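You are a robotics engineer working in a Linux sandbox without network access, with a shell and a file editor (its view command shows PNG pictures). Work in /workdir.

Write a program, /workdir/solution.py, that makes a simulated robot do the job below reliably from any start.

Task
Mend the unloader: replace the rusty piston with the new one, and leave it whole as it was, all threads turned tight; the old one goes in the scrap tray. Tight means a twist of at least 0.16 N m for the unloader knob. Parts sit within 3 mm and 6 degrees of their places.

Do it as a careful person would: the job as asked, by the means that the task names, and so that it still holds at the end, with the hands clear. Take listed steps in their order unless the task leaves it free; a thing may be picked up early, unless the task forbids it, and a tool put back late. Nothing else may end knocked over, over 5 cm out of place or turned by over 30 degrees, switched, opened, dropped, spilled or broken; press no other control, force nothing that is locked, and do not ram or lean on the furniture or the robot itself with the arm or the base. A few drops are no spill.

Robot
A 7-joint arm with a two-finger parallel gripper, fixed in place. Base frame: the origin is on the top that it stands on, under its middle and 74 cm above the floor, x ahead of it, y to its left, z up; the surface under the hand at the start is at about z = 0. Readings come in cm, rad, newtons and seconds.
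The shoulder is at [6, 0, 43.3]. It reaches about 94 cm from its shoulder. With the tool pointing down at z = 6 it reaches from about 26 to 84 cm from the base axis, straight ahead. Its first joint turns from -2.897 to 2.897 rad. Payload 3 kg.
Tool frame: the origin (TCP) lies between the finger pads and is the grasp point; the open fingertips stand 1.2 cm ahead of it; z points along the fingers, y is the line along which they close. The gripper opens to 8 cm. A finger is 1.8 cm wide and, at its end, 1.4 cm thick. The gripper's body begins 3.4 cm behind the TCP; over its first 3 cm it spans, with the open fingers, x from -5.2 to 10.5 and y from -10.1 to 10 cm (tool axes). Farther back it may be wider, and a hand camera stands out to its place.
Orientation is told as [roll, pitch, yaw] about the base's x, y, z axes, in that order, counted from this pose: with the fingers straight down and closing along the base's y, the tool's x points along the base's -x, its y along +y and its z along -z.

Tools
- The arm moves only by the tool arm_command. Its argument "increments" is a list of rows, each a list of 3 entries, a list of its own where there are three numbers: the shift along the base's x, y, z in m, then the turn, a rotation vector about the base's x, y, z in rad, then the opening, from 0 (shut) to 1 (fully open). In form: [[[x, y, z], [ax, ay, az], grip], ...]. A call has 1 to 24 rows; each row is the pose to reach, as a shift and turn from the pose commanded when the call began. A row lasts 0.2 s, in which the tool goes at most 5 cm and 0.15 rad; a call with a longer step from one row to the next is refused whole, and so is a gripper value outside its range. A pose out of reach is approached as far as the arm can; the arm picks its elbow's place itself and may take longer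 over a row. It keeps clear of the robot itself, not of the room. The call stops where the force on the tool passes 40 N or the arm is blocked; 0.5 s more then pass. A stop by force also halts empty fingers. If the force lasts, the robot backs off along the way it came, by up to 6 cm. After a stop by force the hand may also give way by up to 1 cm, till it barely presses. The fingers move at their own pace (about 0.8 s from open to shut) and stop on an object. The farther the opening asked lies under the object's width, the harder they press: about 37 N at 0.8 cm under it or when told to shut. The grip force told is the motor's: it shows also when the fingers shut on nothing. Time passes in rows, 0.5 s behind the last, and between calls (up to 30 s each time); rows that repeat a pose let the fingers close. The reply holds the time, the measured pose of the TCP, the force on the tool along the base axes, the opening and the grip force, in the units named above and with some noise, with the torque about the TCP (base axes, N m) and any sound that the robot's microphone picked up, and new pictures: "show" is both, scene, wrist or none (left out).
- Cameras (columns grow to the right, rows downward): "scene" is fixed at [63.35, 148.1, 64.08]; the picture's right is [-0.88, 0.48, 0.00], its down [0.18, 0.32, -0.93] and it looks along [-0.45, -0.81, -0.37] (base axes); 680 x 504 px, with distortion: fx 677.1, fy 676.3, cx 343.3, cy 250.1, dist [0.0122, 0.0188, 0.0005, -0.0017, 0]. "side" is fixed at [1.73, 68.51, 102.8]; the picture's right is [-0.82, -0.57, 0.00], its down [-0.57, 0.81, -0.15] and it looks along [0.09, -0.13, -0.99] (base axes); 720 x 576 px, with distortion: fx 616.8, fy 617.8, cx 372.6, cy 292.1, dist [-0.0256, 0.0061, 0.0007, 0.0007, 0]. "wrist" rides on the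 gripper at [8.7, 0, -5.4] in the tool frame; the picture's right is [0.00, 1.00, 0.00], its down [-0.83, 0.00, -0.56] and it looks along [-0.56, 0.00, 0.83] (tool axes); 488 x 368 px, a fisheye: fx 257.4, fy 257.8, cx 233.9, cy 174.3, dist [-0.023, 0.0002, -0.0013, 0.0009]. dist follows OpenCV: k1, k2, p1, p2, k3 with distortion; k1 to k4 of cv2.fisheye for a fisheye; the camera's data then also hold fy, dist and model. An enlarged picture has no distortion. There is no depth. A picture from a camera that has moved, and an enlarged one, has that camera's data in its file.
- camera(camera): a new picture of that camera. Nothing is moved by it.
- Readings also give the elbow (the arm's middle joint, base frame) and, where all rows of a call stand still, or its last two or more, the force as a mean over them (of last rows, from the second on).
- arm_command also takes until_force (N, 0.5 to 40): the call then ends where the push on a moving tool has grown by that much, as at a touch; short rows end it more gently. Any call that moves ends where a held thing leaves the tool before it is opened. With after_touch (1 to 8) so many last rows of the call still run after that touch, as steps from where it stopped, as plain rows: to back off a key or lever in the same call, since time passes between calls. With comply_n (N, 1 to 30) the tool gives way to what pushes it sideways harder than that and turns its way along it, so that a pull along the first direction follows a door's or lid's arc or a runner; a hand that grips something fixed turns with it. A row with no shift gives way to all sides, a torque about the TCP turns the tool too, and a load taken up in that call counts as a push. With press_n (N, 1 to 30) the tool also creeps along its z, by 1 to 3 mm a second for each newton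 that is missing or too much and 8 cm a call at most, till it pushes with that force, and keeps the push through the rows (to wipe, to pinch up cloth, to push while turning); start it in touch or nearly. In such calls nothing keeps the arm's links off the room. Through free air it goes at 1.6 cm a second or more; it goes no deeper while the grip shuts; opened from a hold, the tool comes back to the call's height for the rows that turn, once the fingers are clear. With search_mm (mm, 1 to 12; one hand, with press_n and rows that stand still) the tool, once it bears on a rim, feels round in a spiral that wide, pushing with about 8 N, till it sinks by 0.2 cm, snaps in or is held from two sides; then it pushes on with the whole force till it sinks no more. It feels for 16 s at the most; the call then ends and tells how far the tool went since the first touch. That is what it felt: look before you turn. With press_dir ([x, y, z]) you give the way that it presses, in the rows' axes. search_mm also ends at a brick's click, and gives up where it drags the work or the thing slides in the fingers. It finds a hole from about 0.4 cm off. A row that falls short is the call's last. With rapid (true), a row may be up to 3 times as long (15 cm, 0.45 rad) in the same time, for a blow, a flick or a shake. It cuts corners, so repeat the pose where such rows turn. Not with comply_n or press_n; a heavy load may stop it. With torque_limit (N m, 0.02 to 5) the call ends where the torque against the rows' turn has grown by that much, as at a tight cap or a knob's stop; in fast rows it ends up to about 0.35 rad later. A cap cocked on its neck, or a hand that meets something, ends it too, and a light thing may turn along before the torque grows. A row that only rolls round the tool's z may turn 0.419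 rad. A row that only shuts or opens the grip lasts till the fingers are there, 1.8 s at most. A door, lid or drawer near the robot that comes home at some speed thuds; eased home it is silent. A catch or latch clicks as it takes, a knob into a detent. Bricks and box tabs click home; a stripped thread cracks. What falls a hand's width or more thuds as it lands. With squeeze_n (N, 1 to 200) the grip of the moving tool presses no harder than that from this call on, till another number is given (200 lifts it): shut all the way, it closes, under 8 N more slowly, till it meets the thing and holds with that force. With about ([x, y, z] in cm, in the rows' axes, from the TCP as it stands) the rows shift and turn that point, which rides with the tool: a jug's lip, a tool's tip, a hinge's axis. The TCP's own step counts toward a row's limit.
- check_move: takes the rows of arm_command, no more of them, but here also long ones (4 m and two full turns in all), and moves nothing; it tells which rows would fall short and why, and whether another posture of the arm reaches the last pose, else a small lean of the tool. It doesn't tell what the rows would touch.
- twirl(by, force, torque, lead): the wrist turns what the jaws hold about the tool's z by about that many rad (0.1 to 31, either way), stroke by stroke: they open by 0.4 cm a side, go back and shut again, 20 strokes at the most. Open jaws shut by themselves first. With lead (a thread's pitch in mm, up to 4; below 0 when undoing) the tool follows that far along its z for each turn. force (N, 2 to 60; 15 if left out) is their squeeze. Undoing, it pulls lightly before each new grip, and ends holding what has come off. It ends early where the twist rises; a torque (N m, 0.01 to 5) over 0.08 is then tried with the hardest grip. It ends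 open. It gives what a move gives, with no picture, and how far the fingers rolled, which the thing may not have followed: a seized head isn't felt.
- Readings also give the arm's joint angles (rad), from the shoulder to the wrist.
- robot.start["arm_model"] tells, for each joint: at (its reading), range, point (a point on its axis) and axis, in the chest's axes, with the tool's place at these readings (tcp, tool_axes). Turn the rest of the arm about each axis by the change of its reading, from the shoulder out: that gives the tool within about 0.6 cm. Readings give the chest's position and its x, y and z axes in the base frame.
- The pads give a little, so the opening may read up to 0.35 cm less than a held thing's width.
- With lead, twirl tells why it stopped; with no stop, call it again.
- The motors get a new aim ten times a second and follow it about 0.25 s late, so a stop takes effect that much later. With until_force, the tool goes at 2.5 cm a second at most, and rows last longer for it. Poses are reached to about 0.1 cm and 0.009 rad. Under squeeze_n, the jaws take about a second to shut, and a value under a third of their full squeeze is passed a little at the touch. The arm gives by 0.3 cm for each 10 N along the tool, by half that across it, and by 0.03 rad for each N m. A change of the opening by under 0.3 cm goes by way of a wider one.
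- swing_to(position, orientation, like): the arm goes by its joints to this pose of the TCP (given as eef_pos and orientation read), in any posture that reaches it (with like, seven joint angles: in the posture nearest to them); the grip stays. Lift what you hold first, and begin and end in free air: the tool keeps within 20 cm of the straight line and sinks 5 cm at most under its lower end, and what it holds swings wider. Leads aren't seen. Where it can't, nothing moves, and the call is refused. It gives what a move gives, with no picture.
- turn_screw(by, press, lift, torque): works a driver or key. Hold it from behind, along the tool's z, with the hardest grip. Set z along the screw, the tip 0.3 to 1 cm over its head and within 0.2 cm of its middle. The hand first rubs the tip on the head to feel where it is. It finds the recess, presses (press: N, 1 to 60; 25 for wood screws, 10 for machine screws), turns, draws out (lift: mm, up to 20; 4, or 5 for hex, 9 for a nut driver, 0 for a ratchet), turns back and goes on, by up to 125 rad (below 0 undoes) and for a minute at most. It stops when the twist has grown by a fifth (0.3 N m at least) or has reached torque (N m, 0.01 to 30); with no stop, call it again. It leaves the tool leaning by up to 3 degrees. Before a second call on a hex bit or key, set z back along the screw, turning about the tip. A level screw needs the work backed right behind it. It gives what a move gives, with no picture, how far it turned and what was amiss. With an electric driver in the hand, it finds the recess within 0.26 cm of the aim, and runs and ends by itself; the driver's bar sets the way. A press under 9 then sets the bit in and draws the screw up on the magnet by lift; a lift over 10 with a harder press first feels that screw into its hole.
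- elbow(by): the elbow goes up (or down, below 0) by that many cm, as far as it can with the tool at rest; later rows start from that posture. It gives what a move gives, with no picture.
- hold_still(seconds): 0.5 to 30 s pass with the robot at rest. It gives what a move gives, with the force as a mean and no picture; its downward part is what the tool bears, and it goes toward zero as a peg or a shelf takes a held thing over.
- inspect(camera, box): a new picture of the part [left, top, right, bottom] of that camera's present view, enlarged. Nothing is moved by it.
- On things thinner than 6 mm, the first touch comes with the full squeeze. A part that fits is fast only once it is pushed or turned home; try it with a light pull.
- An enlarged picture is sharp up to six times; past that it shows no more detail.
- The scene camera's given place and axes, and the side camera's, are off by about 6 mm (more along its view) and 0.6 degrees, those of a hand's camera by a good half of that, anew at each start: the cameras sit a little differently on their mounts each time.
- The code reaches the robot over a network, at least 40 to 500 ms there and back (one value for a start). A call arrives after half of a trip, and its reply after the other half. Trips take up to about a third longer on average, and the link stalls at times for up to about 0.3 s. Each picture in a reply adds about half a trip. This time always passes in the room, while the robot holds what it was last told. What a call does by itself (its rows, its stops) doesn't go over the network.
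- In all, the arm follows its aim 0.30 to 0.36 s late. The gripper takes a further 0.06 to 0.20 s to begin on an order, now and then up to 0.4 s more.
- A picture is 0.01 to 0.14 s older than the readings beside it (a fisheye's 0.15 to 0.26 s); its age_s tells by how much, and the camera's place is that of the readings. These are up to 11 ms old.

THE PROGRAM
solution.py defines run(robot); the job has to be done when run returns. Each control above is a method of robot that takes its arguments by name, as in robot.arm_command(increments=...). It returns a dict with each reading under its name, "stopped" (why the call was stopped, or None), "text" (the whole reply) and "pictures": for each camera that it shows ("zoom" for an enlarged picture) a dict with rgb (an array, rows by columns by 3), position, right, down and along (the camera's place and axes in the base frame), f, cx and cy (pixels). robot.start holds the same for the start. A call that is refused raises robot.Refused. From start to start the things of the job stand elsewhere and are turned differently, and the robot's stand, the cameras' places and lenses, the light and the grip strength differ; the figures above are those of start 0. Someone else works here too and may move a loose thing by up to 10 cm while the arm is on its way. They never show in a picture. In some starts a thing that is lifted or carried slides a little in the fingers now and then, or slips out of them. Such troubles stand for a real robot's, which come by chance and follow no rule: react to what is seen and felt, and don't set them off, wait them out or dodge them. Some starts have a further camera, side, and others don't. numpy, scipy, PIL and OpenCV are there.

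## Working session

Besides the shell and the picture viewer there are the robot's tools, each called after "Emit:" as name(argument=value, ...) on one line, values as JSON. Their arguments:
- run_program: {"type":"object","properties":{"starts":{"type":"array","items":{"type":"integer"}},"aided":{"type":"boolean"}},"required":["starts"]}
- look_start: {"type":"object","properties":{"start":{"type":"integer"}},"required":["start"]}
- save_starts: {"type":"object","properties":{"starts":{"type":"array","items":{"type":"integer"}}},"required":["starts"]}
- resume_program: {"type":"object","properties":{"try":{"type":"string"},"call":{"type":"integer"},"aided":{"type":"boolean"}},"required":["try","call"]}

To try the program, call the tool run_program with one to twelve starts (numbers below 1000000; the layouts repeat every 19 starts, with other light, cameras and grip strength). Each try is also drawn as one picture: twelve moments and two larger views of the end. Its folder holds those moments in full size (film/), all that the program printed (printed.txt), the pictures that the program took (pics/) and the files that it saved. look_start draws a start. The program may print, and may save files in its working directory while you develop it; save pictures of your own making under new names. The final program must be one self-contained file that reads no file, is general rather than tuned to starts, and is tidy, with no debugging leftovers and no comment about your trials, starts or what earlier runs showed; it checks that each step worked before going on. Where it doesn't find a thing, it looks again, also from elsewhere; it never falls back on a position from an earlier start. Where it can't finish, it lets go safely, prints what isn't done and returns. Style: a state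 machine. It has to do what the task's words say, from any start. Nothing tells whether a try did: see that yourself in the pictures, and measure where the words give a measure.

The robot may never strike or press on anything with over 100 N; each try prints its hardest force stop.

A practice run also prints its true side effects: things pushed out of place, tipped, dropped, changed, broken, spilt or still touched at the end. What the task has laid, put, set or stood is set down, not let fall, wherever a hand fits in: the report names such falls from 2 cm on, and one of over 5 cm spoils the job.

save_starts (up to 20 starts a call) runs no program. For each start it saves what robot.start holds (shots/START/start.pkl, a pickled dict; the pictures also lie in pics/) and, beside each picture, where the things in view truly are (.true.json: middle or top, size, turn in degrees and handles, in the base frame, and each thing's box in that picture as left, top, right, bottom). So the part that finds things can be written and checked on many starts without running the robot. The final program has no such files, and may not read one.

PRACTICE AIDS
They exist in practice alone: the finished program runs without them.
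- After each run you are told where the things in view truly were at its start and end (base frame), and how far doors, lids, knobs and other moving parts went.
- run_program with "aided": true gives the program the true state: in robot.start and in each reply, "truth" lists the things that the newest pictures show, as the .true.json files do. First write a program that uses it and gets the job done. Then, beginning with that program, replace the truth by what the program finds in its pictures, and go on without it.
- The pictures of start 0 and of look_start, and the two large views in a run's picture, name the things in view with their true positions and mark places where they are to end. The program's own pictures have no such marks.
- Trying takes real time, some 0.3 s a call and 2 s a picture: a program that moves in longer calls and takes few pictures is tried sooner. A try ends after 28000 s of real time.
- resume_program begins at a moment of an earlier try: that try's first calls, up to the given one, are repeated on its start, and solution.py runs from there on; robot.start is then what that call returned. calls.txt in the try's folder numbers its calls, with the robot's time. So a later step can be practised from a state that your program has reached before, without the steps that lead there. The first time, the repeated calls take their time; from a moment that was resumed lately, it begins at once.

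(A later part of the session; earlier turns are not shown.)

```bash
        arm = self.arm
        self.review_hold()
        hold = self.hold
        tilts = (0.0,) if upright else (np.pi / 2, -np.pi / 2)
        pitch = min((hold.pitch_for(tilt, level)[0] for tilt in tilts), key=lambda p: abs(p - arm.aim[4]))
        hand = hold.resting(spot, yaw, pitch)
        arm.go(shifted(hand, 1.5 * UP), step=1.5)
        if arm.attempt(shifted(hand, -1.2 * UP), step=0.4, until_force=3):
            raise Trouble("the part did not touch down")
        pose = hold.pose(arm.hand)
        foot = at_height(pose.centre - hold.part.shape.length / 2 * pose.axis, level)
        self.let_go(hold.part.standing(foot) if upright else pose)

    def let_go(self, pose):
        arm, hold = self.arm, self.hold
        arm.open(hold.opening)
        hold.part.pose, self.hold = pose, None
        rise = min(HOVER, max(z for z in np.arange(2, 7) if z < 3 or self.reaches(shifted(arm.aim, z * UP))))
        arm.go(shifted(arm.aim, rise * UP), step=1.5, hold=2)

    def reaches(self, hand):
        linkage = self.arm.linkage
        return linkage.slack(linkage.solve(self.arm.joints, hand, 4), hand) > 0

    # ---- looking

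    def knobs_in(self, picture):
        """Poses of what looks like the knob on its unloader, within the arm's reach."""
        height = self.knob.seat - THREAD + KNOB.length / 2
        poses = [fit(KNOB, [picture], Pose(point), [1.5 * EAST, 1.5 * NORTH], stages=(0.6, 0.4))
                 for point in picture.blobs(*self.knob.patch, height)
                 if 25 < apart(point, self.arm.linkage.shoulder) < 80]
        return [pose for pose in poses if pose.score > 0.6]

    def zoom_on(self, part, pose):
        return self.arm.zoom(pose.centre, part.shape.length / 2 + 1.5)

    def see_hold(self):
        """The held part's pose in the tool's frame, as the camera shows it."""
        hand, part = self.arm.hand, self.hold.part
        pose, (ahead, side, along) = self.hold.pose(hand), axes_of(hand).T
        seen = fit(part.shape, [self.zoom_on(part, pose)], pose, [0.2 * ahead, 0.05 * side, 0.4 * along],
                   [0.08 * np.cross(side, pose.axis)])
        return Hold.of(part, seen, hand)

    def review_hold(self):
        """Takes into account how the part has slid since it was last seen in the fingers."""
        before, now = self.seen_in_hand, self.see_hold()
        slide, turn = (now.centre - before.centre) * [1, 0, 1], (now.axis - before.axis) * [1, 0, 1]
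        if np.linalg.norm(slide) > 0.25 or np.linalg.norm(turn) > 0.1:
            print(f"the {now.part.name} has slid by {np.linalg.norm(slide):.1f} cm in the fingers")
            self.hold = Hold(now.part, self.hold.centre + slide, unit(self.hold.axis + turn))
            self.seen_in_hand = now

    def is_bare(self, spot):
        """Whether the camera shows wood on the near side of a spot and beside it."""
        picture = self.arm.look()
        points = spot + 3.0 * heading(self.arm.aim[5] + np.pi + np.linspace(-1.3, 1.3, 12))
        return np.mean(picture.sample(picture.colour("wood"), points)) > 0.5

    def see_tray(self):
        return fit_frame(TRAY_LOOK, [self.arm.look()], places_round(self.bench.tray.origin, 15), 0.4)

    def seek_tray(self):
        for hand in self.planner.viewpoints(self.axis, 4, (24, 28, 32)):
            self.travel(hand)
            tray = self.see_tray()
            if tray:
                self.bench.tray = tray
                return
        raise Impossible("the scrap tray is gone")

    def place_of(self, part):
        pose = part.pose
        if apart(pose.centre, self.axis) < 0.5 and pose.tilt < 0.15:
            foot = pose.centre[2] - part.shape.length / 2
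            if -0.4 - THREAD * (part is self.knob) < foot - part.seat < 0.4:
                return "unloader"
        if self.bench.in_tray(pose.centre, 0.5) and pose.centre[2] < 3.5:
            return "tray"
        return "bench" if self.bench.room(pose.centre) > 1.5 else "astray"

    def confirm(self, part):
        """Looks from near by whether the part still stands where it is expected."""
        expected = part.pose
        part.last_seen = expected.centre
        if expected.tilt > 0.15:
            return False
        view = self.arm.foresee(self.arm.hand)
        slant = np.arctan2(apart(view.eye, expected.centre), view.eye[2] - expected.centre[2])
        if apart(self.arm.aim, expected.centre) > 1.5 or not 0.45 < slant < 1.0 or abs(self.arm.aim[4]) > 0.2:
            _, hand = self.planner.best_grasp(part, expected, True)
            if hand is None:
                return False
            self.travel(shifted(hand, HOVER * UP))
        picture = self.zoom_on(part, expected)
        if apart(expected.centre, self.axis) < 0.5:
            seen = fit(part.shape, [picture], expected, [0.3 * UP])
            least = 0.16 if part is self.new else 0.75 * SURE
        else:
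            seen, least = fit(part.shape, [picture], expected, [0.5 * EAST, 0.5 * NORTH]), SURE
        part.pose = seen if seen.score > least else None
        return part.pose is not None

    def guesses(self, part, middle, reach):
        """Poses in which a part could rest round a place: on the bench, or on the unloader."""
        shape = part.shape
        steps = np.arange(-reach, reach + 0.1, 0.5)
        spots = at_height(middle, 0) + lattice(steps, steps, [0])
        ways = np.vstack([UP, -UP, heading(np.arange(12) * np.pi / 6)])
        axes = np.tile(ways, (len(spots), 1))
        spots = np.repeat(spots, len(ways), axis=0)
        centres = spots + (self.bench.level(spots) + shape.half_height(axes))[:, None] * UP
        free = ~self.bench.in_unloader(centres)
        centres, axes = centres[free], axes[free]
        if apart(middle, self.axis) < reach + 4:
            perches = self.axis + lattice([-0.5, 0, 0.5], [-0.5, 0, 0.5],
                                          np.arange(part.seat, part.entry + 0.3, 0.4) + shape.length / 2)
            centres, axes = np.vstack([centres, perches]), np.vstack([axes, np.tile(UP, (len(perches), 1))])
        return centres, axes

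    def sightings(self, part, picture):
        """Poses that the part may have, going by the patches of its colour in a picture."""
        bench, poses = self.bench, []
        others = [other.pose.centre for other in self.parts if other.pose]
        spots = [spot for spot in picture.blobs(*part.patch, part.shape.radius + 0.4)
                 if apart(spot, self.axis) < 45 and not bench.under_leaflet(spot, -2)
                 and not bench.bulky[bench.cell(spot)]]
        for spot in sorted(spots, key=lambda spot: apart(spot, part.last_seen))[:5]:
            if all(apart(spot, pose.centre) > 3 for pose in poses):
                closer = picture if picture.scale(spot) > 16 else self.arm.zoom(spot, 6)
                poses.append(fit_any(part.shape, [closer], *self.guesses(part, spot, 2.0), tries=3))
        return [pose for pose in poses if pose.score > 0.75 * SURE]

    def examine(self, part, middle, reach):
        """Measures the part's whole pose from several sides; tells whether it is there."""
        pictures = []
        for hand in self.planner.viewpoints(middle, 3, middle[2] + np.array([10, 13, 16, 20, 25])):
            self.travel(hand)
            pictures.append(self.arm.zoom(middle, part.shape.length / 2 + 1.5 + reach))
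        if len(pictures) < 2:
            return False
        pose = fit_any(part.shape, pictures, *self.guesses(part, middle, reach))
        if apart(pose.centre, self.axis) > 1.5 and self.bench.in_unloader(pose.centre):
            return False
        if part is self.spring and pose.axis[2] < 0:
            pose.axis = -pose.axis
        if pose.tilt < 0.1:
            pose.axis = UP
        part.pose = pose if pose.score > 0.85 * SURE else None
        return part.pose is not None

    def search(self, part):
        """Looks for a part from more and more places, till it is found."""
        arm, near, part.pose = self.arm, at_height(part.last_seen, 0), None
        rings = [near] + [near + 14 * heading(turn) for turn in np.arange(4) * np.pi / 2]
        for number, middle in enumerate(rings):
            for hand in self.planner.viewpoints(middle, 1 if number else 4, (24, 28, 32)):
                self.travel(hand)
                if part.shape.rings:
                    spots = middle + 13 * heading(hand[5] + np.array([0, -1.1, 1.1]))
                    poses = [pose for spot in spots for pose in self.sightings(part, arm.zoom(spot, 11))]
                else:
                    poses = self.sightings(part, arm.look())
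                for pose in sorted(poses, key=lambda pose: -pose.score)[:2]:
                    part.pose = pose
                    if self.confirm(part) or self.examine(part, pose.centre, 1.5):
                        return
            if number == 0 and apart(near, self.axis) < 15 and self.examine(part, self.axis + 4 * UP, 6.5):
                return
        raise Impossible(f"the {part.name} was not found")


def run(robot):
    Job(robot).run()
E
sed -i 's/def blobs(self, name, z, smallest, largest)/def blobs(self, name, smallest, largest, z)/' src/b_vision.py
cat > dev_tail.py <<'E'

# ================= dev harness (not part of the final program)
import pickle as _pk, time as _time, traceback as _tb
class _Log:
    def __init__(s,robot):
        s.robot=robot; s.start=robot.start; s.Refused=robot.Refused; s.log=[]; s.tag=''; s.truth={}; s.t=0; s.hook=None; s.add('start',{},robot.start)
    def add(s,name,k,r):
        e={a:b for a,b in r.items() if a not in('pictures',)}
        e['pictures']={c:{**{a:b for a,b in p.items() if a!='rgb'},'png':cv2.imencode('.jpg',p['rgb'],[1,97,cv2.IMWRITE_JPEG_SAMPLING_FACTOR,cv2.IMWRITE_JPEG_SAMPLING_FACTOR_444])[1]} for c,p in (r.get('pictures') or {}).items()}
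        for t in r.get('truth',[]): s.truth[t['name']]=t
        s.t=r.get('t',s.t)
        s.log.append(dict(name=name,args=k,tag=s.tag,reply=e))
    def __getattr__(s,name):
        def f(**k):
            if s.hook: k=s.hook(name,k) or k
            r=getattr(s.robot,name)(**k); s.add(name,k,r); return r
        return f
_N={'knob':'unloader knob','spring':'unloader spring'}
def run(robot):
    L=_Log(robot); job=Job(L); np.set_printoptions(precision=2,suppress=True); L.job=job
    def tru(part):
        t=L.truth.get(_N.get(part.name,part.name)); return t and (np.array(t['centre']),t['tilt'])
    def show(p): return p and '%s ax%s s%.2f'%(p.centre,p.axis,p.score)
    def wrapm(name,state):
        f=getattr(job,name)
        def g(*a,**k):
            old=L.tag; L.tag=name+(' '+job.part.name if job.steps else '')
            if state: print('[%d t%.0f] %s'%(len(L.log),L.t,L.tag),flush=True)
            try: r=f(*a,**k)
            finally: L.tag=old
            if name in('confirm','examine'): print('     ',name,r,show(a[0].pose),'| true',tru(a[0]) or '')
            if name=='sightings' and r: print('      sightings',[show(p) for p in r])
            if name=='see_hold':
                t=tru(job.hold.part); print('      hold',job.hold.centre,job.hold.axis,'seen',r.centre,r.axis,'| true',t and ((t[0]-job.arm.hand[:3])@axes_of(job.arm.hand),t[1]) or '')
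            if name=='survey': print('      K',job.axis,job.arm.shift,'%.2f'%job.knob.pose.score,tru(job.knob) or '',[f and round(f.score,2) for f in(job.bench.plate,job.bench.tray,job.bench.leaflet)])
            return r
        g.__name__=name; setattr(job,name,g)
    for n in 'find_unloader survey locate unscrew pick_up lift put_on_bench put_in_tray insert tighten check_knob finish recover'.split(): wrapm(n,True)
    for n in 'confirm examine sightings see_hold search'.split(): wrapm(n,False)
    try:
        if 'DEV' in globals(): DEV(L,job)
        job.run()
    except Exception: _tb.print_exc(); print(_tb.format_exc())
    finally: _pk.dump(L.log,open('log.pkl','wb'))
E
cat > mk.sh <<'E'
#!/bin/bash
# mk.sh final | dev [extra.py]
cd /workdir
if [ "$1" = final ]; then cat src/*.py > solution.py; else cat src/*.py dev_tail.py $2 > solution.py; fi
python -c "import ast;ast.parse(open('solution.py').read())" && wc -l solution.py
E
./mk.sh dev; python - <<'E'
import pickle,time,sys
sys.path.insert(0,'/workdir')
from dv import *
st=pickle.load(open('shots/0/start.pkl','rb')); k=Linkage(st)
L=load('runs/011_start0'); err=[]
for e in L[1:200:12]:
    r=e['state']; h=np.r_[r['eef_pos'],r['orientation']]; q=np.array(r['joint angles']); p=k.forward(q)
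    t=time.time(); u=k.upright(h); 
    print(np.round(p[2]-h[:3],2),np.round(p[0][3]-r['elbow'],1),np.round(q,2),np.round(u,2),round(k.slack(u,h),2),round(time.time()-t,4))
E
```

```text
1533 solution.py
[-0.   -0.01 -0.01] [-0.4  0.2  0.1] [ 1.16 -0.12  0.06  2.49  0.01  0.77  1.22] [ 1.23 -0.12  0.    2.49 -0.    0.77  1.23] 0.5 0.0016
[0.06 0.02 0.08] [ 0.3 -0.3  0.1] [ 1.48  0.38 -0.05  2.36  0.06  0.4  -1.64] [ 1.42  0.38  0.    2.36  0.01  0.4  -1.61] 0.66 0.0011
[ 0.13 -0.06 -0.01] [ 0.2  0.  -0.2] [ 1.33  0.53  0.07  2.32 -0.13  0.29 -1.64] [ 1.42  0.53  0.    2.32 -0.01  0.29  4.55] -2.83 0.0011
[0.04 0.03 0.04] [-0.   0.  -0.1] [ 1.73  0.55 -0.24  2.3   0.41  0.32 -0.14] [1.42 0.53 0.   2.32 0.   0.29 0.15] 0.71 0.001
[ 0.08 -0.05  0.03] [ 0.  -0.1  0. ] [ 1.32  0.52  0.08  2.32 -0.15  0.3  -1.64] [ 1.42  0.52  0.    2.32 -0.01  0.29  4.54] -2.81 0.0011
[ 0.03 -0.09 -0.04] [ 0.  -0.2 -0.1] [ 1.72  0.55 -0.24  2.31  0.4   0.32 -0.14] [1.42 0.53 0.   2.32 0.01 0.29 0.15] 0.71 0.001
[ 0.   -0.11 -0.07] [-0.  -0.1  0.3] [ 1.29  0.52  0.11  2.33 -0.18  0.3  -1.62] [ 1.42  0.52  0.    2.33 -0.01  0.29  4.54] -2.81 0.001
[0.06 0.02 0.01] [ 0.2 -0.1 -0.2] [ 1.03  0.35  0.36  2.37 -0.28  0.46 -2.29] [1.43 0.33 0.   2.37 0.   0.44 3.8 ] -2.07 0.001
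[ 0.04 -0.04 -0.04] [ 0.   0.  -0.3] [ 1.36  0.44  0.05  2.34 -0.06  0.37 -0.88] [ 1.43  0.43  0.    2.34 -0.    0.37 -0.93] 0.69 0.001
[0.1  0.01 0.02] [-0.  -0.1  0. ] [ 1.53  0.43 -0.09  2.34  0.11  0.38 -0.08] [ 1.43  0.43  0.    2.34  0.01  0.37 -0.  ] 0.68 0.001
[ 0.07 -0.02  0.05] [-0.1 -0.3 -0.1] [ 1.49  0.35 -0.06  2.36  0.06  0.43 -0.05] [ 1.42  0.35  0.    2.36  0.01  0.43 -0.01] 0.67 0.0011
[0.05 0.03 0.04] [ 0.  -0.2  0. ] [ 1.35  0.47  0.06  2.33 -0.08  0.35 -0.74] [ 1.42  0.47  0.    2.33  0.01  0.35 -0.81] 0.7 0.0011
[ 0.02 -0.1  -0.05] [-0.1  0.2  0.2] [ 1.64  0.82  0.06  2.13 -0.25  0.2  -0.43] [ 1.73  0.82  0.    2.13 -0.04  0.19 -0.59] 0.67 0.0011
[ 0.01 -0.02  0.05] [0.1 0.1 0. ] [ 1.37  0.7   0.13  1.74 -0.14  0.72 -0.78] [ 1.49  0.69  0.    1.74 -0.01  0.72 -0.85] 0.94 0.0012
[ 0.02 -0.01 -0.  ] [-0.  -0.1 -0.2] [ 1.31  0.52  0.09  2.33 -0.15  0.3  -0.68] [ 1.43  0.52  0.    2.33  0.01  0.29 -0.8 ] 0.7 0.0011
```

```bash
cd /workdir; ls; wc -l src/*.py dev_tail.py; cat mk.sh; cat dev_tail.py
```

```text
cal.pkl
cal2.pkl
dev_tail.py
dl.py
dv.py
e1.py
e2.py
e3.py
e4.py
e5.py
e6.py
e7.py
e8.py
lg.py
lib0.py
lib1.py
logw.py
mk.sh
mont.py
ov.py
pics
plt.py
runs
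shots
solution.py
src
start0
t1.py
t10.py
t2.py
t3.py
t4.py
t5.py
t6.py
t7.py
t8.py
t9.py
v
v1.py
v2.py
v3.py
   52 src/a_head.py
  278 src/b_vision.py
  224 src/c_arm.py
  165 src/d_bench.py
  243 src/e_plan.py
  527 src/f_job.py
   44 dev_tail.py
 1533 total
#!/bin/bash
# mk.sh final | dev [extra.py]
cd /workdir
if [ "$1" = final ]; then cat src/*.py > solution.py; else cat src/*.py dev_tail.py $2 > solution.py; fi
python -c "import ast;ast.parse(open('solution.py').read())" && wc -l solution.py

# ================= dev harness (not part of the final program)
import pickle as _pk, time as _time, traceback as _tb
class _Log:
    def __init__(s,robot):
        s.robot=robot; s.start=robot.start; s.Refused=robot.Refused; s.log=[]; s.tag=''; s.truth={}; s.t=0; s.hook=None; s.add('start',{},robot.start)
    def add(s,name,k,r):
        e={a:b for a,b in r.items() if a not in('pictures',)}
        e['pictures']={c:{**{a:b for a,b in p.items() if a!='rgb'},'png':cv2.imencode('.jpg',p['rgb'],[1,97,cv2.IMWRITE_JPEG_SAMPLING_FACTOR,cv2.IMWRITE_JPEG_SAMPLING_FACTOR_444])[1]} for c,p in (r.get('pictures') or {}).items()}
        for t in r.get('truth',[]): s.truth[t['name']]=t
        s.t=r.get('t',s.t)
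        s.log.append(dict(name=name,args=k,tag=s.tag,reply=e))
    def __getattr__(s,name):
        def f(**k):
            if s.hook: k=s.hook(name,k) or k
            r=getattr(s.robot,name)(**k); s.add(name,k,r); return r
        return f
_N={'knob':'unloader knob','spring':'unloader spring'}
def run(robot):
    L=_Log(robot); job=Job(L); np.set_printoptions(precision=2,suppress=True); L.job=job
    def tru(part):
        t=L.truth.get(_N.get(part.name,part.name)); return t and (np.array(t['centre']),t['tilt'])
    def show(p): return p and '%s ax%s s%.2f'%(p.centre,p.axis,p.score)
    def wrapm(name,state):
        f=getattr(job,name)
        def g(*a,**k):
            old=L.tag; L.tag=name+(' '+job.part.name if job.steps else '')
            if state: print('[%d t%.0f] %s'%(len(L.log),L.t,L.tag),flush=True)
            try: r=f(*a,**k)
            finally: L.tag=old
            if name in('confirm','examine'): print('     ',name,r,show(a[0].pose),'| true',tru(a[0]) or '')
            if name=='sightings' and r: print('      sightings',[show(p) for p in r])
            if name=='see_hold':
                t=tru(job.hold.part); print('      hold',job.hold.centre,job.hold.axis,'seen',r.centre,r.axis,'| true',t and ((t[0]-job.arm.hand[:3])@axes_of(job.arm.hand),t[1]) or '')
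            if name=='survey': print('      K',job.axis,job.arm.shift,'%.2f'%job.knob.pose.score,tru(job.knob) or '',[f and round(f.score,2) for f in(job.bench.plate,job.bench.tray,job.bench.leaflet)])
            return r
        g.__name__=name; setattr(job,name,g)
    for n in 'find_unloader survey locate unscrew pick_up lift put_on_bench put_in_tray insert tighten check_knob finish recover'.split(): wrapm(n,True)
    for n in 'confirm examine sightings see_hold search'.split(): wrapm(n,False)
    try:
        if 'DEV' in globals(): DEV(L,job)
        job.run()
    except Exception: _tb.print_exc(); print(_tb.format_exc())
    finally: _pk.dump(L.log,open('log.pkl','wb'))
```

```bash
cd /workdir; cat src/a_head.py src/b_vision.py
```

```text
"""Mends the unloader: knob and spring off, rusty piston to the scrap tray, new piston in,
spring and knob back on, knob turned tight.  Lengths are in cm, angles in rad."""
from dataclasses import dataclass, field

import cv2
import numpy as np
from scipy import ndimage
from scipy.optimize import least_squares
from scipy.spatial.transform import Rotation

EAST, NORTH, UP = np.eye(3)
TOOL_DOWN = np.diag([-1.0, 1.0, -1.0])      # the tool's axes at orientation [0, 0, 0]
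RANDOM = np.random.default_rng(0)


def unit(v):
    return v / np.maximum(np.linalg.norm(v, axis=-1, keepdims=True), 1e-9)


def dot(a, b):
    return np.sum(a * b, axis=-1, keepdims=True)


def wrap(angle):
    return (angle + np.pi) % (2 * np.pi) - np.pi


def ramp(x, low, high):
    return np.clip((x - low) / (high - low), 0, 1)


def heading(angle):
    return np.stack([np.cos(angle), np.sin(angle), np.zeros_like(angle)], axis=-1)


def bearing(v):
    return np.arctan2(v[1], v[0])


def at_height(point, z):
    return np.array([point[0], point[1], z], float)


def apart(a, b):
    """Distance as seen from above."""
    return np.linalg.norm((np.asarray(a) - b)[..., :2], axis=-1)


def lattice(*ranges):
    return np.stack(np.meshgrid(*ranges, indexing="ij"), axis=-1).reshape(-1, len(ranges))


# ---------------------------------------------------------------- pictures

# How well a pixel fits a colour, from r = log(R/G), b = log(B/G) and light = log(G).
COLOURS = {
    "deep red": lambda r, b, light: ramp(r, 0.3, 0.7) * ramp(r + 2 * b, 0.05, 0.4),
    "red": lambda r, b, light: (ramp(r, 0.1, 0.3) * ramp(r + b, -0.08, 0.17)
                                * ramp(r + 2 * b, -0.7, -0.35)),
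    "yellow": lambda r, b, light: ramp(-b, 0.45, 0.85) * ramp(-r, -0.7, -0.45),
    "green": lambda r, b, light: ramp(-r, 0.0, 0.4) * ramp(-r - b, 0.15, 0.45),
    "brown": lambda r, b, light: (ramp(r, 0.22, 0.42) * ramp(-light, -4.5, -3.9)
                                  * ramp(-r - 2 * b, -0.1, 0.2) * ramp(b, -1.1, -0.85)),
    "orange": lambda r, b, light: (ramp(r, 0.3, 0.45) * ramp(-r - 2 * b, -0.5, -0.25)
                                   * ramp(r + b, -0.05, 0.1)),
    "wood": lambda r, b, light: (ramp(-abs(r - 0.16), -0.17, -0.12) * ramp(r - b, 0.17, 0.25)
                                 * ramp(b, -0.62, -0.52) * ramp(light, 3.5, 3.9)),
    "white": lambda r, b, light: ramp(-np.hypot(r, b), -0.24, -0.16) * ramp(light, 4.3, 4.6),
    "grey": lambda r, b, light: ramp(b - r, -0.15, -0.03) * ramp(-light, -5.0, -4.7),
}
WOOD_TINT = np.array([0.16, 0.0, -0.32])


class Picture:
    """A camera's picture, with the camera's model and its colour layers."""

    def __init__(self, data, tool=np.eye(3), shift=np.zeros(3), cast=np.zeros(3)):
        self.tool = tool
        self.eye = data["position"] + tool @ shift
        self.axes = np.array([data["right"], data["down"], data["along"]])
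        self.focal = np.array([data["f"], data.get("fy", data["f"])])
        self.middle = np.array([data["cx"], data["cy"]])
        self.fisheye = data.get("model") == "fisheye"
        self.dist = np.array(data.get("dist", np.zeros(5)), float)
        rgb = cv2.GaussianBlur(data["rgb"].astype(np.float32), (0, 0), 0.7)
        self.log = np.log(rgb + 8) - cast.astype(np.float32)
        self.size = np.array(rgb.shape[1::-1])
        self.layers = {}

    def project(self, points):
        local = (points - self.eye) @ self.axes.T
        k = self.dist
        if self.fisheye:
            aside = np.maximum(np.linalg.norm(local[..., :2], axis=-1, keepdims=True), 1e-9)
            angle = np.arctan2(aside, local[..., 2:])
            flat = local[..., :2] / aside * angle * np.polyval([*k[::-1], 1], angle ** 2)
        else:
            flat = local[..., :2] / np.maximum(local[..., 2:], 1e-3)
            if k.any():
                flat = flat * np.polyval([k[4], k[1], k[0], 1], np.minimum(dot(flat, flat), 1))
        return flat * self.focal + self.middle

    def on_level(self, pixels, z):
        """Where the rays through these pixels meet the height z."""
        pixels = np.array(pixels, float).reshape(-1, 1, 2)
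        matrix = np.array([[self.focal[0], 0, self.middle[0]],
                           [0, self.focal[1], self.middle[1]], [0, 0, 1]])
        model = cv2.fisheye if self.fisheye else cv2
        flat = model.undistortPoints(pixels, matrix, self.dist)[:, 0]
        rays = np.c_[flat, np.ones(len(flat))] @ self.axes
        return self.eye + rays * (z - self.eye[2]) / np.minimum(rays[:, 2:], -1e-3)

    def shows(self, points, border=0):
        pixels = self.project(points)
        return np.all((pixels >= border) & (pixels <= self.size - 1 - border), axis=-1)

    def scale(self, point):
        """Pixels for each cm at that point."""
        return self.focal[0] / np.linalg.norm(point - self.eye)

    def colour(self, name):
        if name not in self.layers:
            red, green, blue = cv2.split(self.log)
            self.layers[name] = COLOURS[name](red - green, blue - green, green)
        return self.layers[name]

    def sample(self, layer, points):
        pixels = self.project(points).astype(np.float32)
        grid = pixels.reshape(-1, pixels.shape[-2], 2)
        values = cv2.remap(layer, grid, None, cv2.INTER_LINEAR, borderMode=cv2.BORDER_REPLICATE)
        return values.reshape(pixels.shape[:-1] + layer.shape[2:])

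    def blobs(self, name, smallest, largest, z):
        """Patches of a colour, as points at the height z; their areas are bounded in cm^2."""
        mask = (self.colour(name) > 0.4).astype(np.uint8)
        mask = cv2.morphologyEx(mask, cv2.MORPH_CLOSE, np.ones((3, 3), np.uint8))
        count, _, stats, middles = cv2.connectedComponentsWithStats(mask)
        if count < 2:
            return []
        found = zip(self.on_level(middles[1:], z), stats[1:, cv2.CC_STAT_AREA])
        return [point for point, area in found if smallest < area / self.scale(point) ** 2 < largest]

    def wood_cast(self):
        """The camera's colour cast, judged by the bench's wood."""
        wood = self.log[self.colour("wood") > 0.5]
        if len(wood) < 2000:
            return np.zeros(3)
        return np.clip(np.median(wood - wood[:, 1:2], axis=0) - WOOD_TINT, -0.1, 0.1)


# ---------------------------------------------------------------- fitting round parts

@dataclass
class Pose:
    """A round part's middle and its axis, from foot to top."""
    centre: np.ndarray
    axis: np.ndarray = field(default_factory=UP.copy)
    score: float = 0.0

    @property
    def tilt(self):
        return np.arccos(np.clip(self.axis[2], -1, 1))


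@dataclass
class Shape:
    """A round part: its profile as (radius, height) corners, its coloured rings if the colour
    does not cover it all, and whether its foot is an open mouth."""
    colour: str
    profile: tuple
    rings: tuple = ()
    mouth: bool = False

    def __post_init__(self):
        self.radius = max(r for r, _ in self.profile)
        self.length = self.profile[-1][1]

    def half_height(self, axis):
        """How far its middle is above what it rests on."""
        rise = np.minimum(abs(axis[..., 2]), 1)
        return rise * self.length / 2 + np.sqrt(1 - rise ** 2) * self.radius

    def skin(self, pose):
        """Points all over it."""
        first = unit(np.cross(pose.axis, [0.6, 0.7, 0.01]))
        angle, along = lattice(np.arange(10) * np.pi / 5, np.linspace(-0.5, 0.5, 5)).T[:, :, None]
        radial = np.cos(angle) * first + np.sin(angle) * np.cross(pose.axis, first)
        return pose.centre + self.radius * radial + self.length * along * pose.axis

    def edges(self, centre, axis, eye):
        """The edges seen from eye, for many poses at once: their points, outward directions,
        weights as a step in the part's colour and weights as any step."""
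        centre, axis = centre[:, None], axis[:, None]
        sight = eye - centre
        front = unit(sight - dot(sight, axis) * axis)
        side = np.cross(axis, front)
        distance = dot(sight, front)
        above = dot(sight, axis) + self.length / 2
        angles = (np.arange(20)[:, None] + 0.5) * np.pi / 10
        pieces = []

        def add(radial, r, z, tangent, outward, coloured, plain):
            points = centre + r * radial + (z - self.length / 2) * axis
            across = unit(np.cross(tangent, points - eye))
            across = across * np.sign(dot(across, outward))
            ones = np.ones(points.shape[:2] + (1,))
            pieces.append((points, across, coloured * ones, plain * ones))

        def facing(normal, r, z):
            return normal[0] * (distance * np.cos(angles) - r) + normal[1] * (above - z)

        corners = np.array([(0, 0), *self.profile, (0, self.length)], float)
        steps = np.diff(corners, axis=0)
        normals = unit(steps[:, ::-1] * [1, -1])
        radial = np.cos(angles) * front + np.sin(angles) * side
        around = np.cos(angles) * side - np.sin(angles) * front
        painted = float(not self.rings)
        for (r, z), lower, upper in zip(self.profile, normals, normals[1:]):
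            if lower[0] * upper[1] - lower[1] * upper[0] > 0.45:
                first, second = (ramp(facing(n, r, z), -0.5, 0.5) for n in (lower, upper))
                rim, crease = abs(first - second), first * second
                outward = (lower + upper)[0] * radial + (lower + upper)[1] * axis
                arc = r * np.pi / 10
                add(radial, r, z, around, outward, painted * rim * arc, (rim + 0.3 * crease) * arc)
        for (r, z), (widening, rise) in zip(corners, steps):
            if rise > 0.5 and abs(widening) < 0.2:
                share = (np.arange(8)[:, None] + 0.5) / 8
                cosine = np.minimum(r / distance, 1)
                for sign in (-1, 1):
                    limb = cosine * front + sign * np.sqrt(1 - cosine ** 2) * side
                    add(limb, r + share * widening, z + share * rise, axis, limb,
                        painted * rise / 8, rise / 8)
        for low, high in self.rings:
            for z, sign in ((low, -1), (high, 1)):
                seen = ramp(facing((1, 0), self.radius, z), 0, 0.3 * distance)
                add(radial, self.radius, z, around, sign * axis, seen * self.radius * np.pi / 10, 0)
        return [np.concatenate(column, axis=1) for column in zip(*pieces)]

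    def match(self, picture, centre, axis, reach):
        """How well the picture's edges, felt reach cm to either side, fit each pose (up to 1)."""
        blur = round(max(0.5, 0.5 * reach * picture.scale(centre[0])) * 2) / 2
        key = (self.colour, blur)
        if key not in picture.layers:
            stack = np.dstack([picture.colour(self.colour), picture.log])
            picture.layers[key] = cv2.GaussianBlur(stack, (0, 0), blur)
        points, across, coloured, plain = self.edges(centre, axis, picture.eye)
        reach = max(reach, 1 / picture.scale(centre[0]))
        step = (picture.sample(picture.layers[key], points - reach * across)
                - picture.sample(picture.layers[key], points + reach * across))
        contrast = np.linalg.norm(step[..., 1:], axis=-1)
        by_colour = np.sum(coloured[..., 0] * step[..., 0], axis=1) / (coloured.sum((1, 2)) + 0.5)
        by_edge = np.sum(plain[..., 0] * contrast / (contrast + 0.25), axis=1) / plain.sum((1, 2))
        total = 0.6 * by_colour + 0.4 * by_edge
        if self.mouth:
            ends = centre[:, None] + axis[:, None] * np.array([[-0.5], [0.5]]) * self.length
            facing = dot(unit(picture.eye - ends), axis[:, None])[..., 0] * [-1, 1]
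            painted = picture.sample(picture.layers[key], ends)[..., 0]
            total -= 0.2 * np.sum(ramp(facing, 0.1, 0.4) * abs(painted - [0, 1]), axis=1)
        return total


def climb(score, count, stages, crowd=120):
    """Maximises score(trials, stage) over count numbers of about unit size, by keeping the
    best of random trials again and again."""
    mean, spread = np.zeros(count), np.eye(count)
    for stage in stages:
        for _ in range(5):
            trials = RANDOM.multivariate_normal(mean, spread, crowd, check_valid="ignore")
            trials[0] = mean
            merit = score(trials, stage) - 0.004 * np.sum(trials ** 2, axis=1)
            best = trials[np.argsort(-merit)[:crowd // 8]]
            spread = 0.3 * spread + 0.8 * (best - mean).T @ (best - mean) / len(best)
            mean = best.mean(axis=0)
    return mean, float(score(mean[None], stages[-1])[0])


def fit(shape, pictures, pose, slides, leans=(), stages=(0.3, 0.15, 0.08, 0.05)):
    """The best pose near pose; its centre may go along slides and its axis along leans."""
    ways = np.array([[*s, 0, 0, 0] for s in slides] + [[0, 0, 0, *s] for s in leans], float)

    def poses(trials):
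        change = trials @ ways
        return pose.centre + change[:, :3], unit(pose.axis + change[:, 3:])

    def score(trials, reach):
        return np.mean([shape.match(p, *poses(trials), reach) for p in pictures], axis=0)

    best, value = climb(score, len(ways), stages)
    centre, axis = poses(best[None])
    return Pose(centre[0], axis[0], value)


def fit_any(shape, pictures, centres, axes, tries=4):
    """The best pose of all, from a heap of guesses; only several views let it leave their level."""
    scores = np.mean([np.concatenate([shape.match(p, centres[i:i + 500], axes[i:i + 500], 0.3)
                                      for i in range(0, len(axes), 500)]) for p in pictures], axis=0)
    found = []
    for _ in range(tries):
        best = np.argmax(scores)
        pose = Pose(centres[best], axes[best])
        if len(pictures) > 1:
            first = unit(np.cross(pose.axis, [0.6, 0.7, 0.01]))
            leans = 0.25 * np.array([first, np.cross(pose.axis, first)])
            found.append(fit(shape, pictures, pose, 0.4 * np.eye(3), leans))
        else:
            leans = [0.25 * np.cross(UP, pose.axis)]
            found.append(fit(shape, pictures, pose, [0.4 * EAST, 0.4 * NORTH], leans, (0.3, 0.15)))
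        scores[(np.linalg.norm(centres - pose.centre, axis=1) < 1.5) & (axes @ pose.axis > 0.8)] = -1
    return max(found, key=lambda pose: pose.score)


def fit_mount(shape, pictures, pose):
    """From views all round an upright part: its place and the hand camera's shift (tool axes)."""
    def score(trials, reach):
        centres = pose.centre + 0.4 * trials[:, :2] @ [EAST, NORTH]
        axes = np.tile(UP, (len(trials), 1))
        return np.mean([shape.match(p, centres - 0.4 * trials[:, 2:] @ p.tool.T, axes, reach)
                        for p in pictures], axis=0)

    best, value = climb(score, 5, (0.4, 0.2, 0.1, 0.05, 0.05))
    return Pose(pose.centre + 0.4 * best[:2] @ [EAST, NORTH], score=value), 0.4 * best[2:]


PISTON_PROFILE = ((0.76, 0), (0.9, 0.15), (0.9, 3.8), (0.59, 3.85), (0.59, 4.88), (0.48, 5.0))
KNOB = Shape("red", ((1.9, 0), (1.9, 1.0), (2.0, 1.5), (2.0, 5.35), (1.67, 5.8)), mouth=True)
SPRING = Shape("yellow", ((0.87, 0), (1.0, 0.12), (1.0, 2.68), (0.87, 2.8)))
OLD_PISTON = Shape("brown", PISTON_PROFILE)
NEW_PISTON = Shape("green", PISTON_PROFILE, ((0.54, 0.78), (1.55, 1.79)))
```

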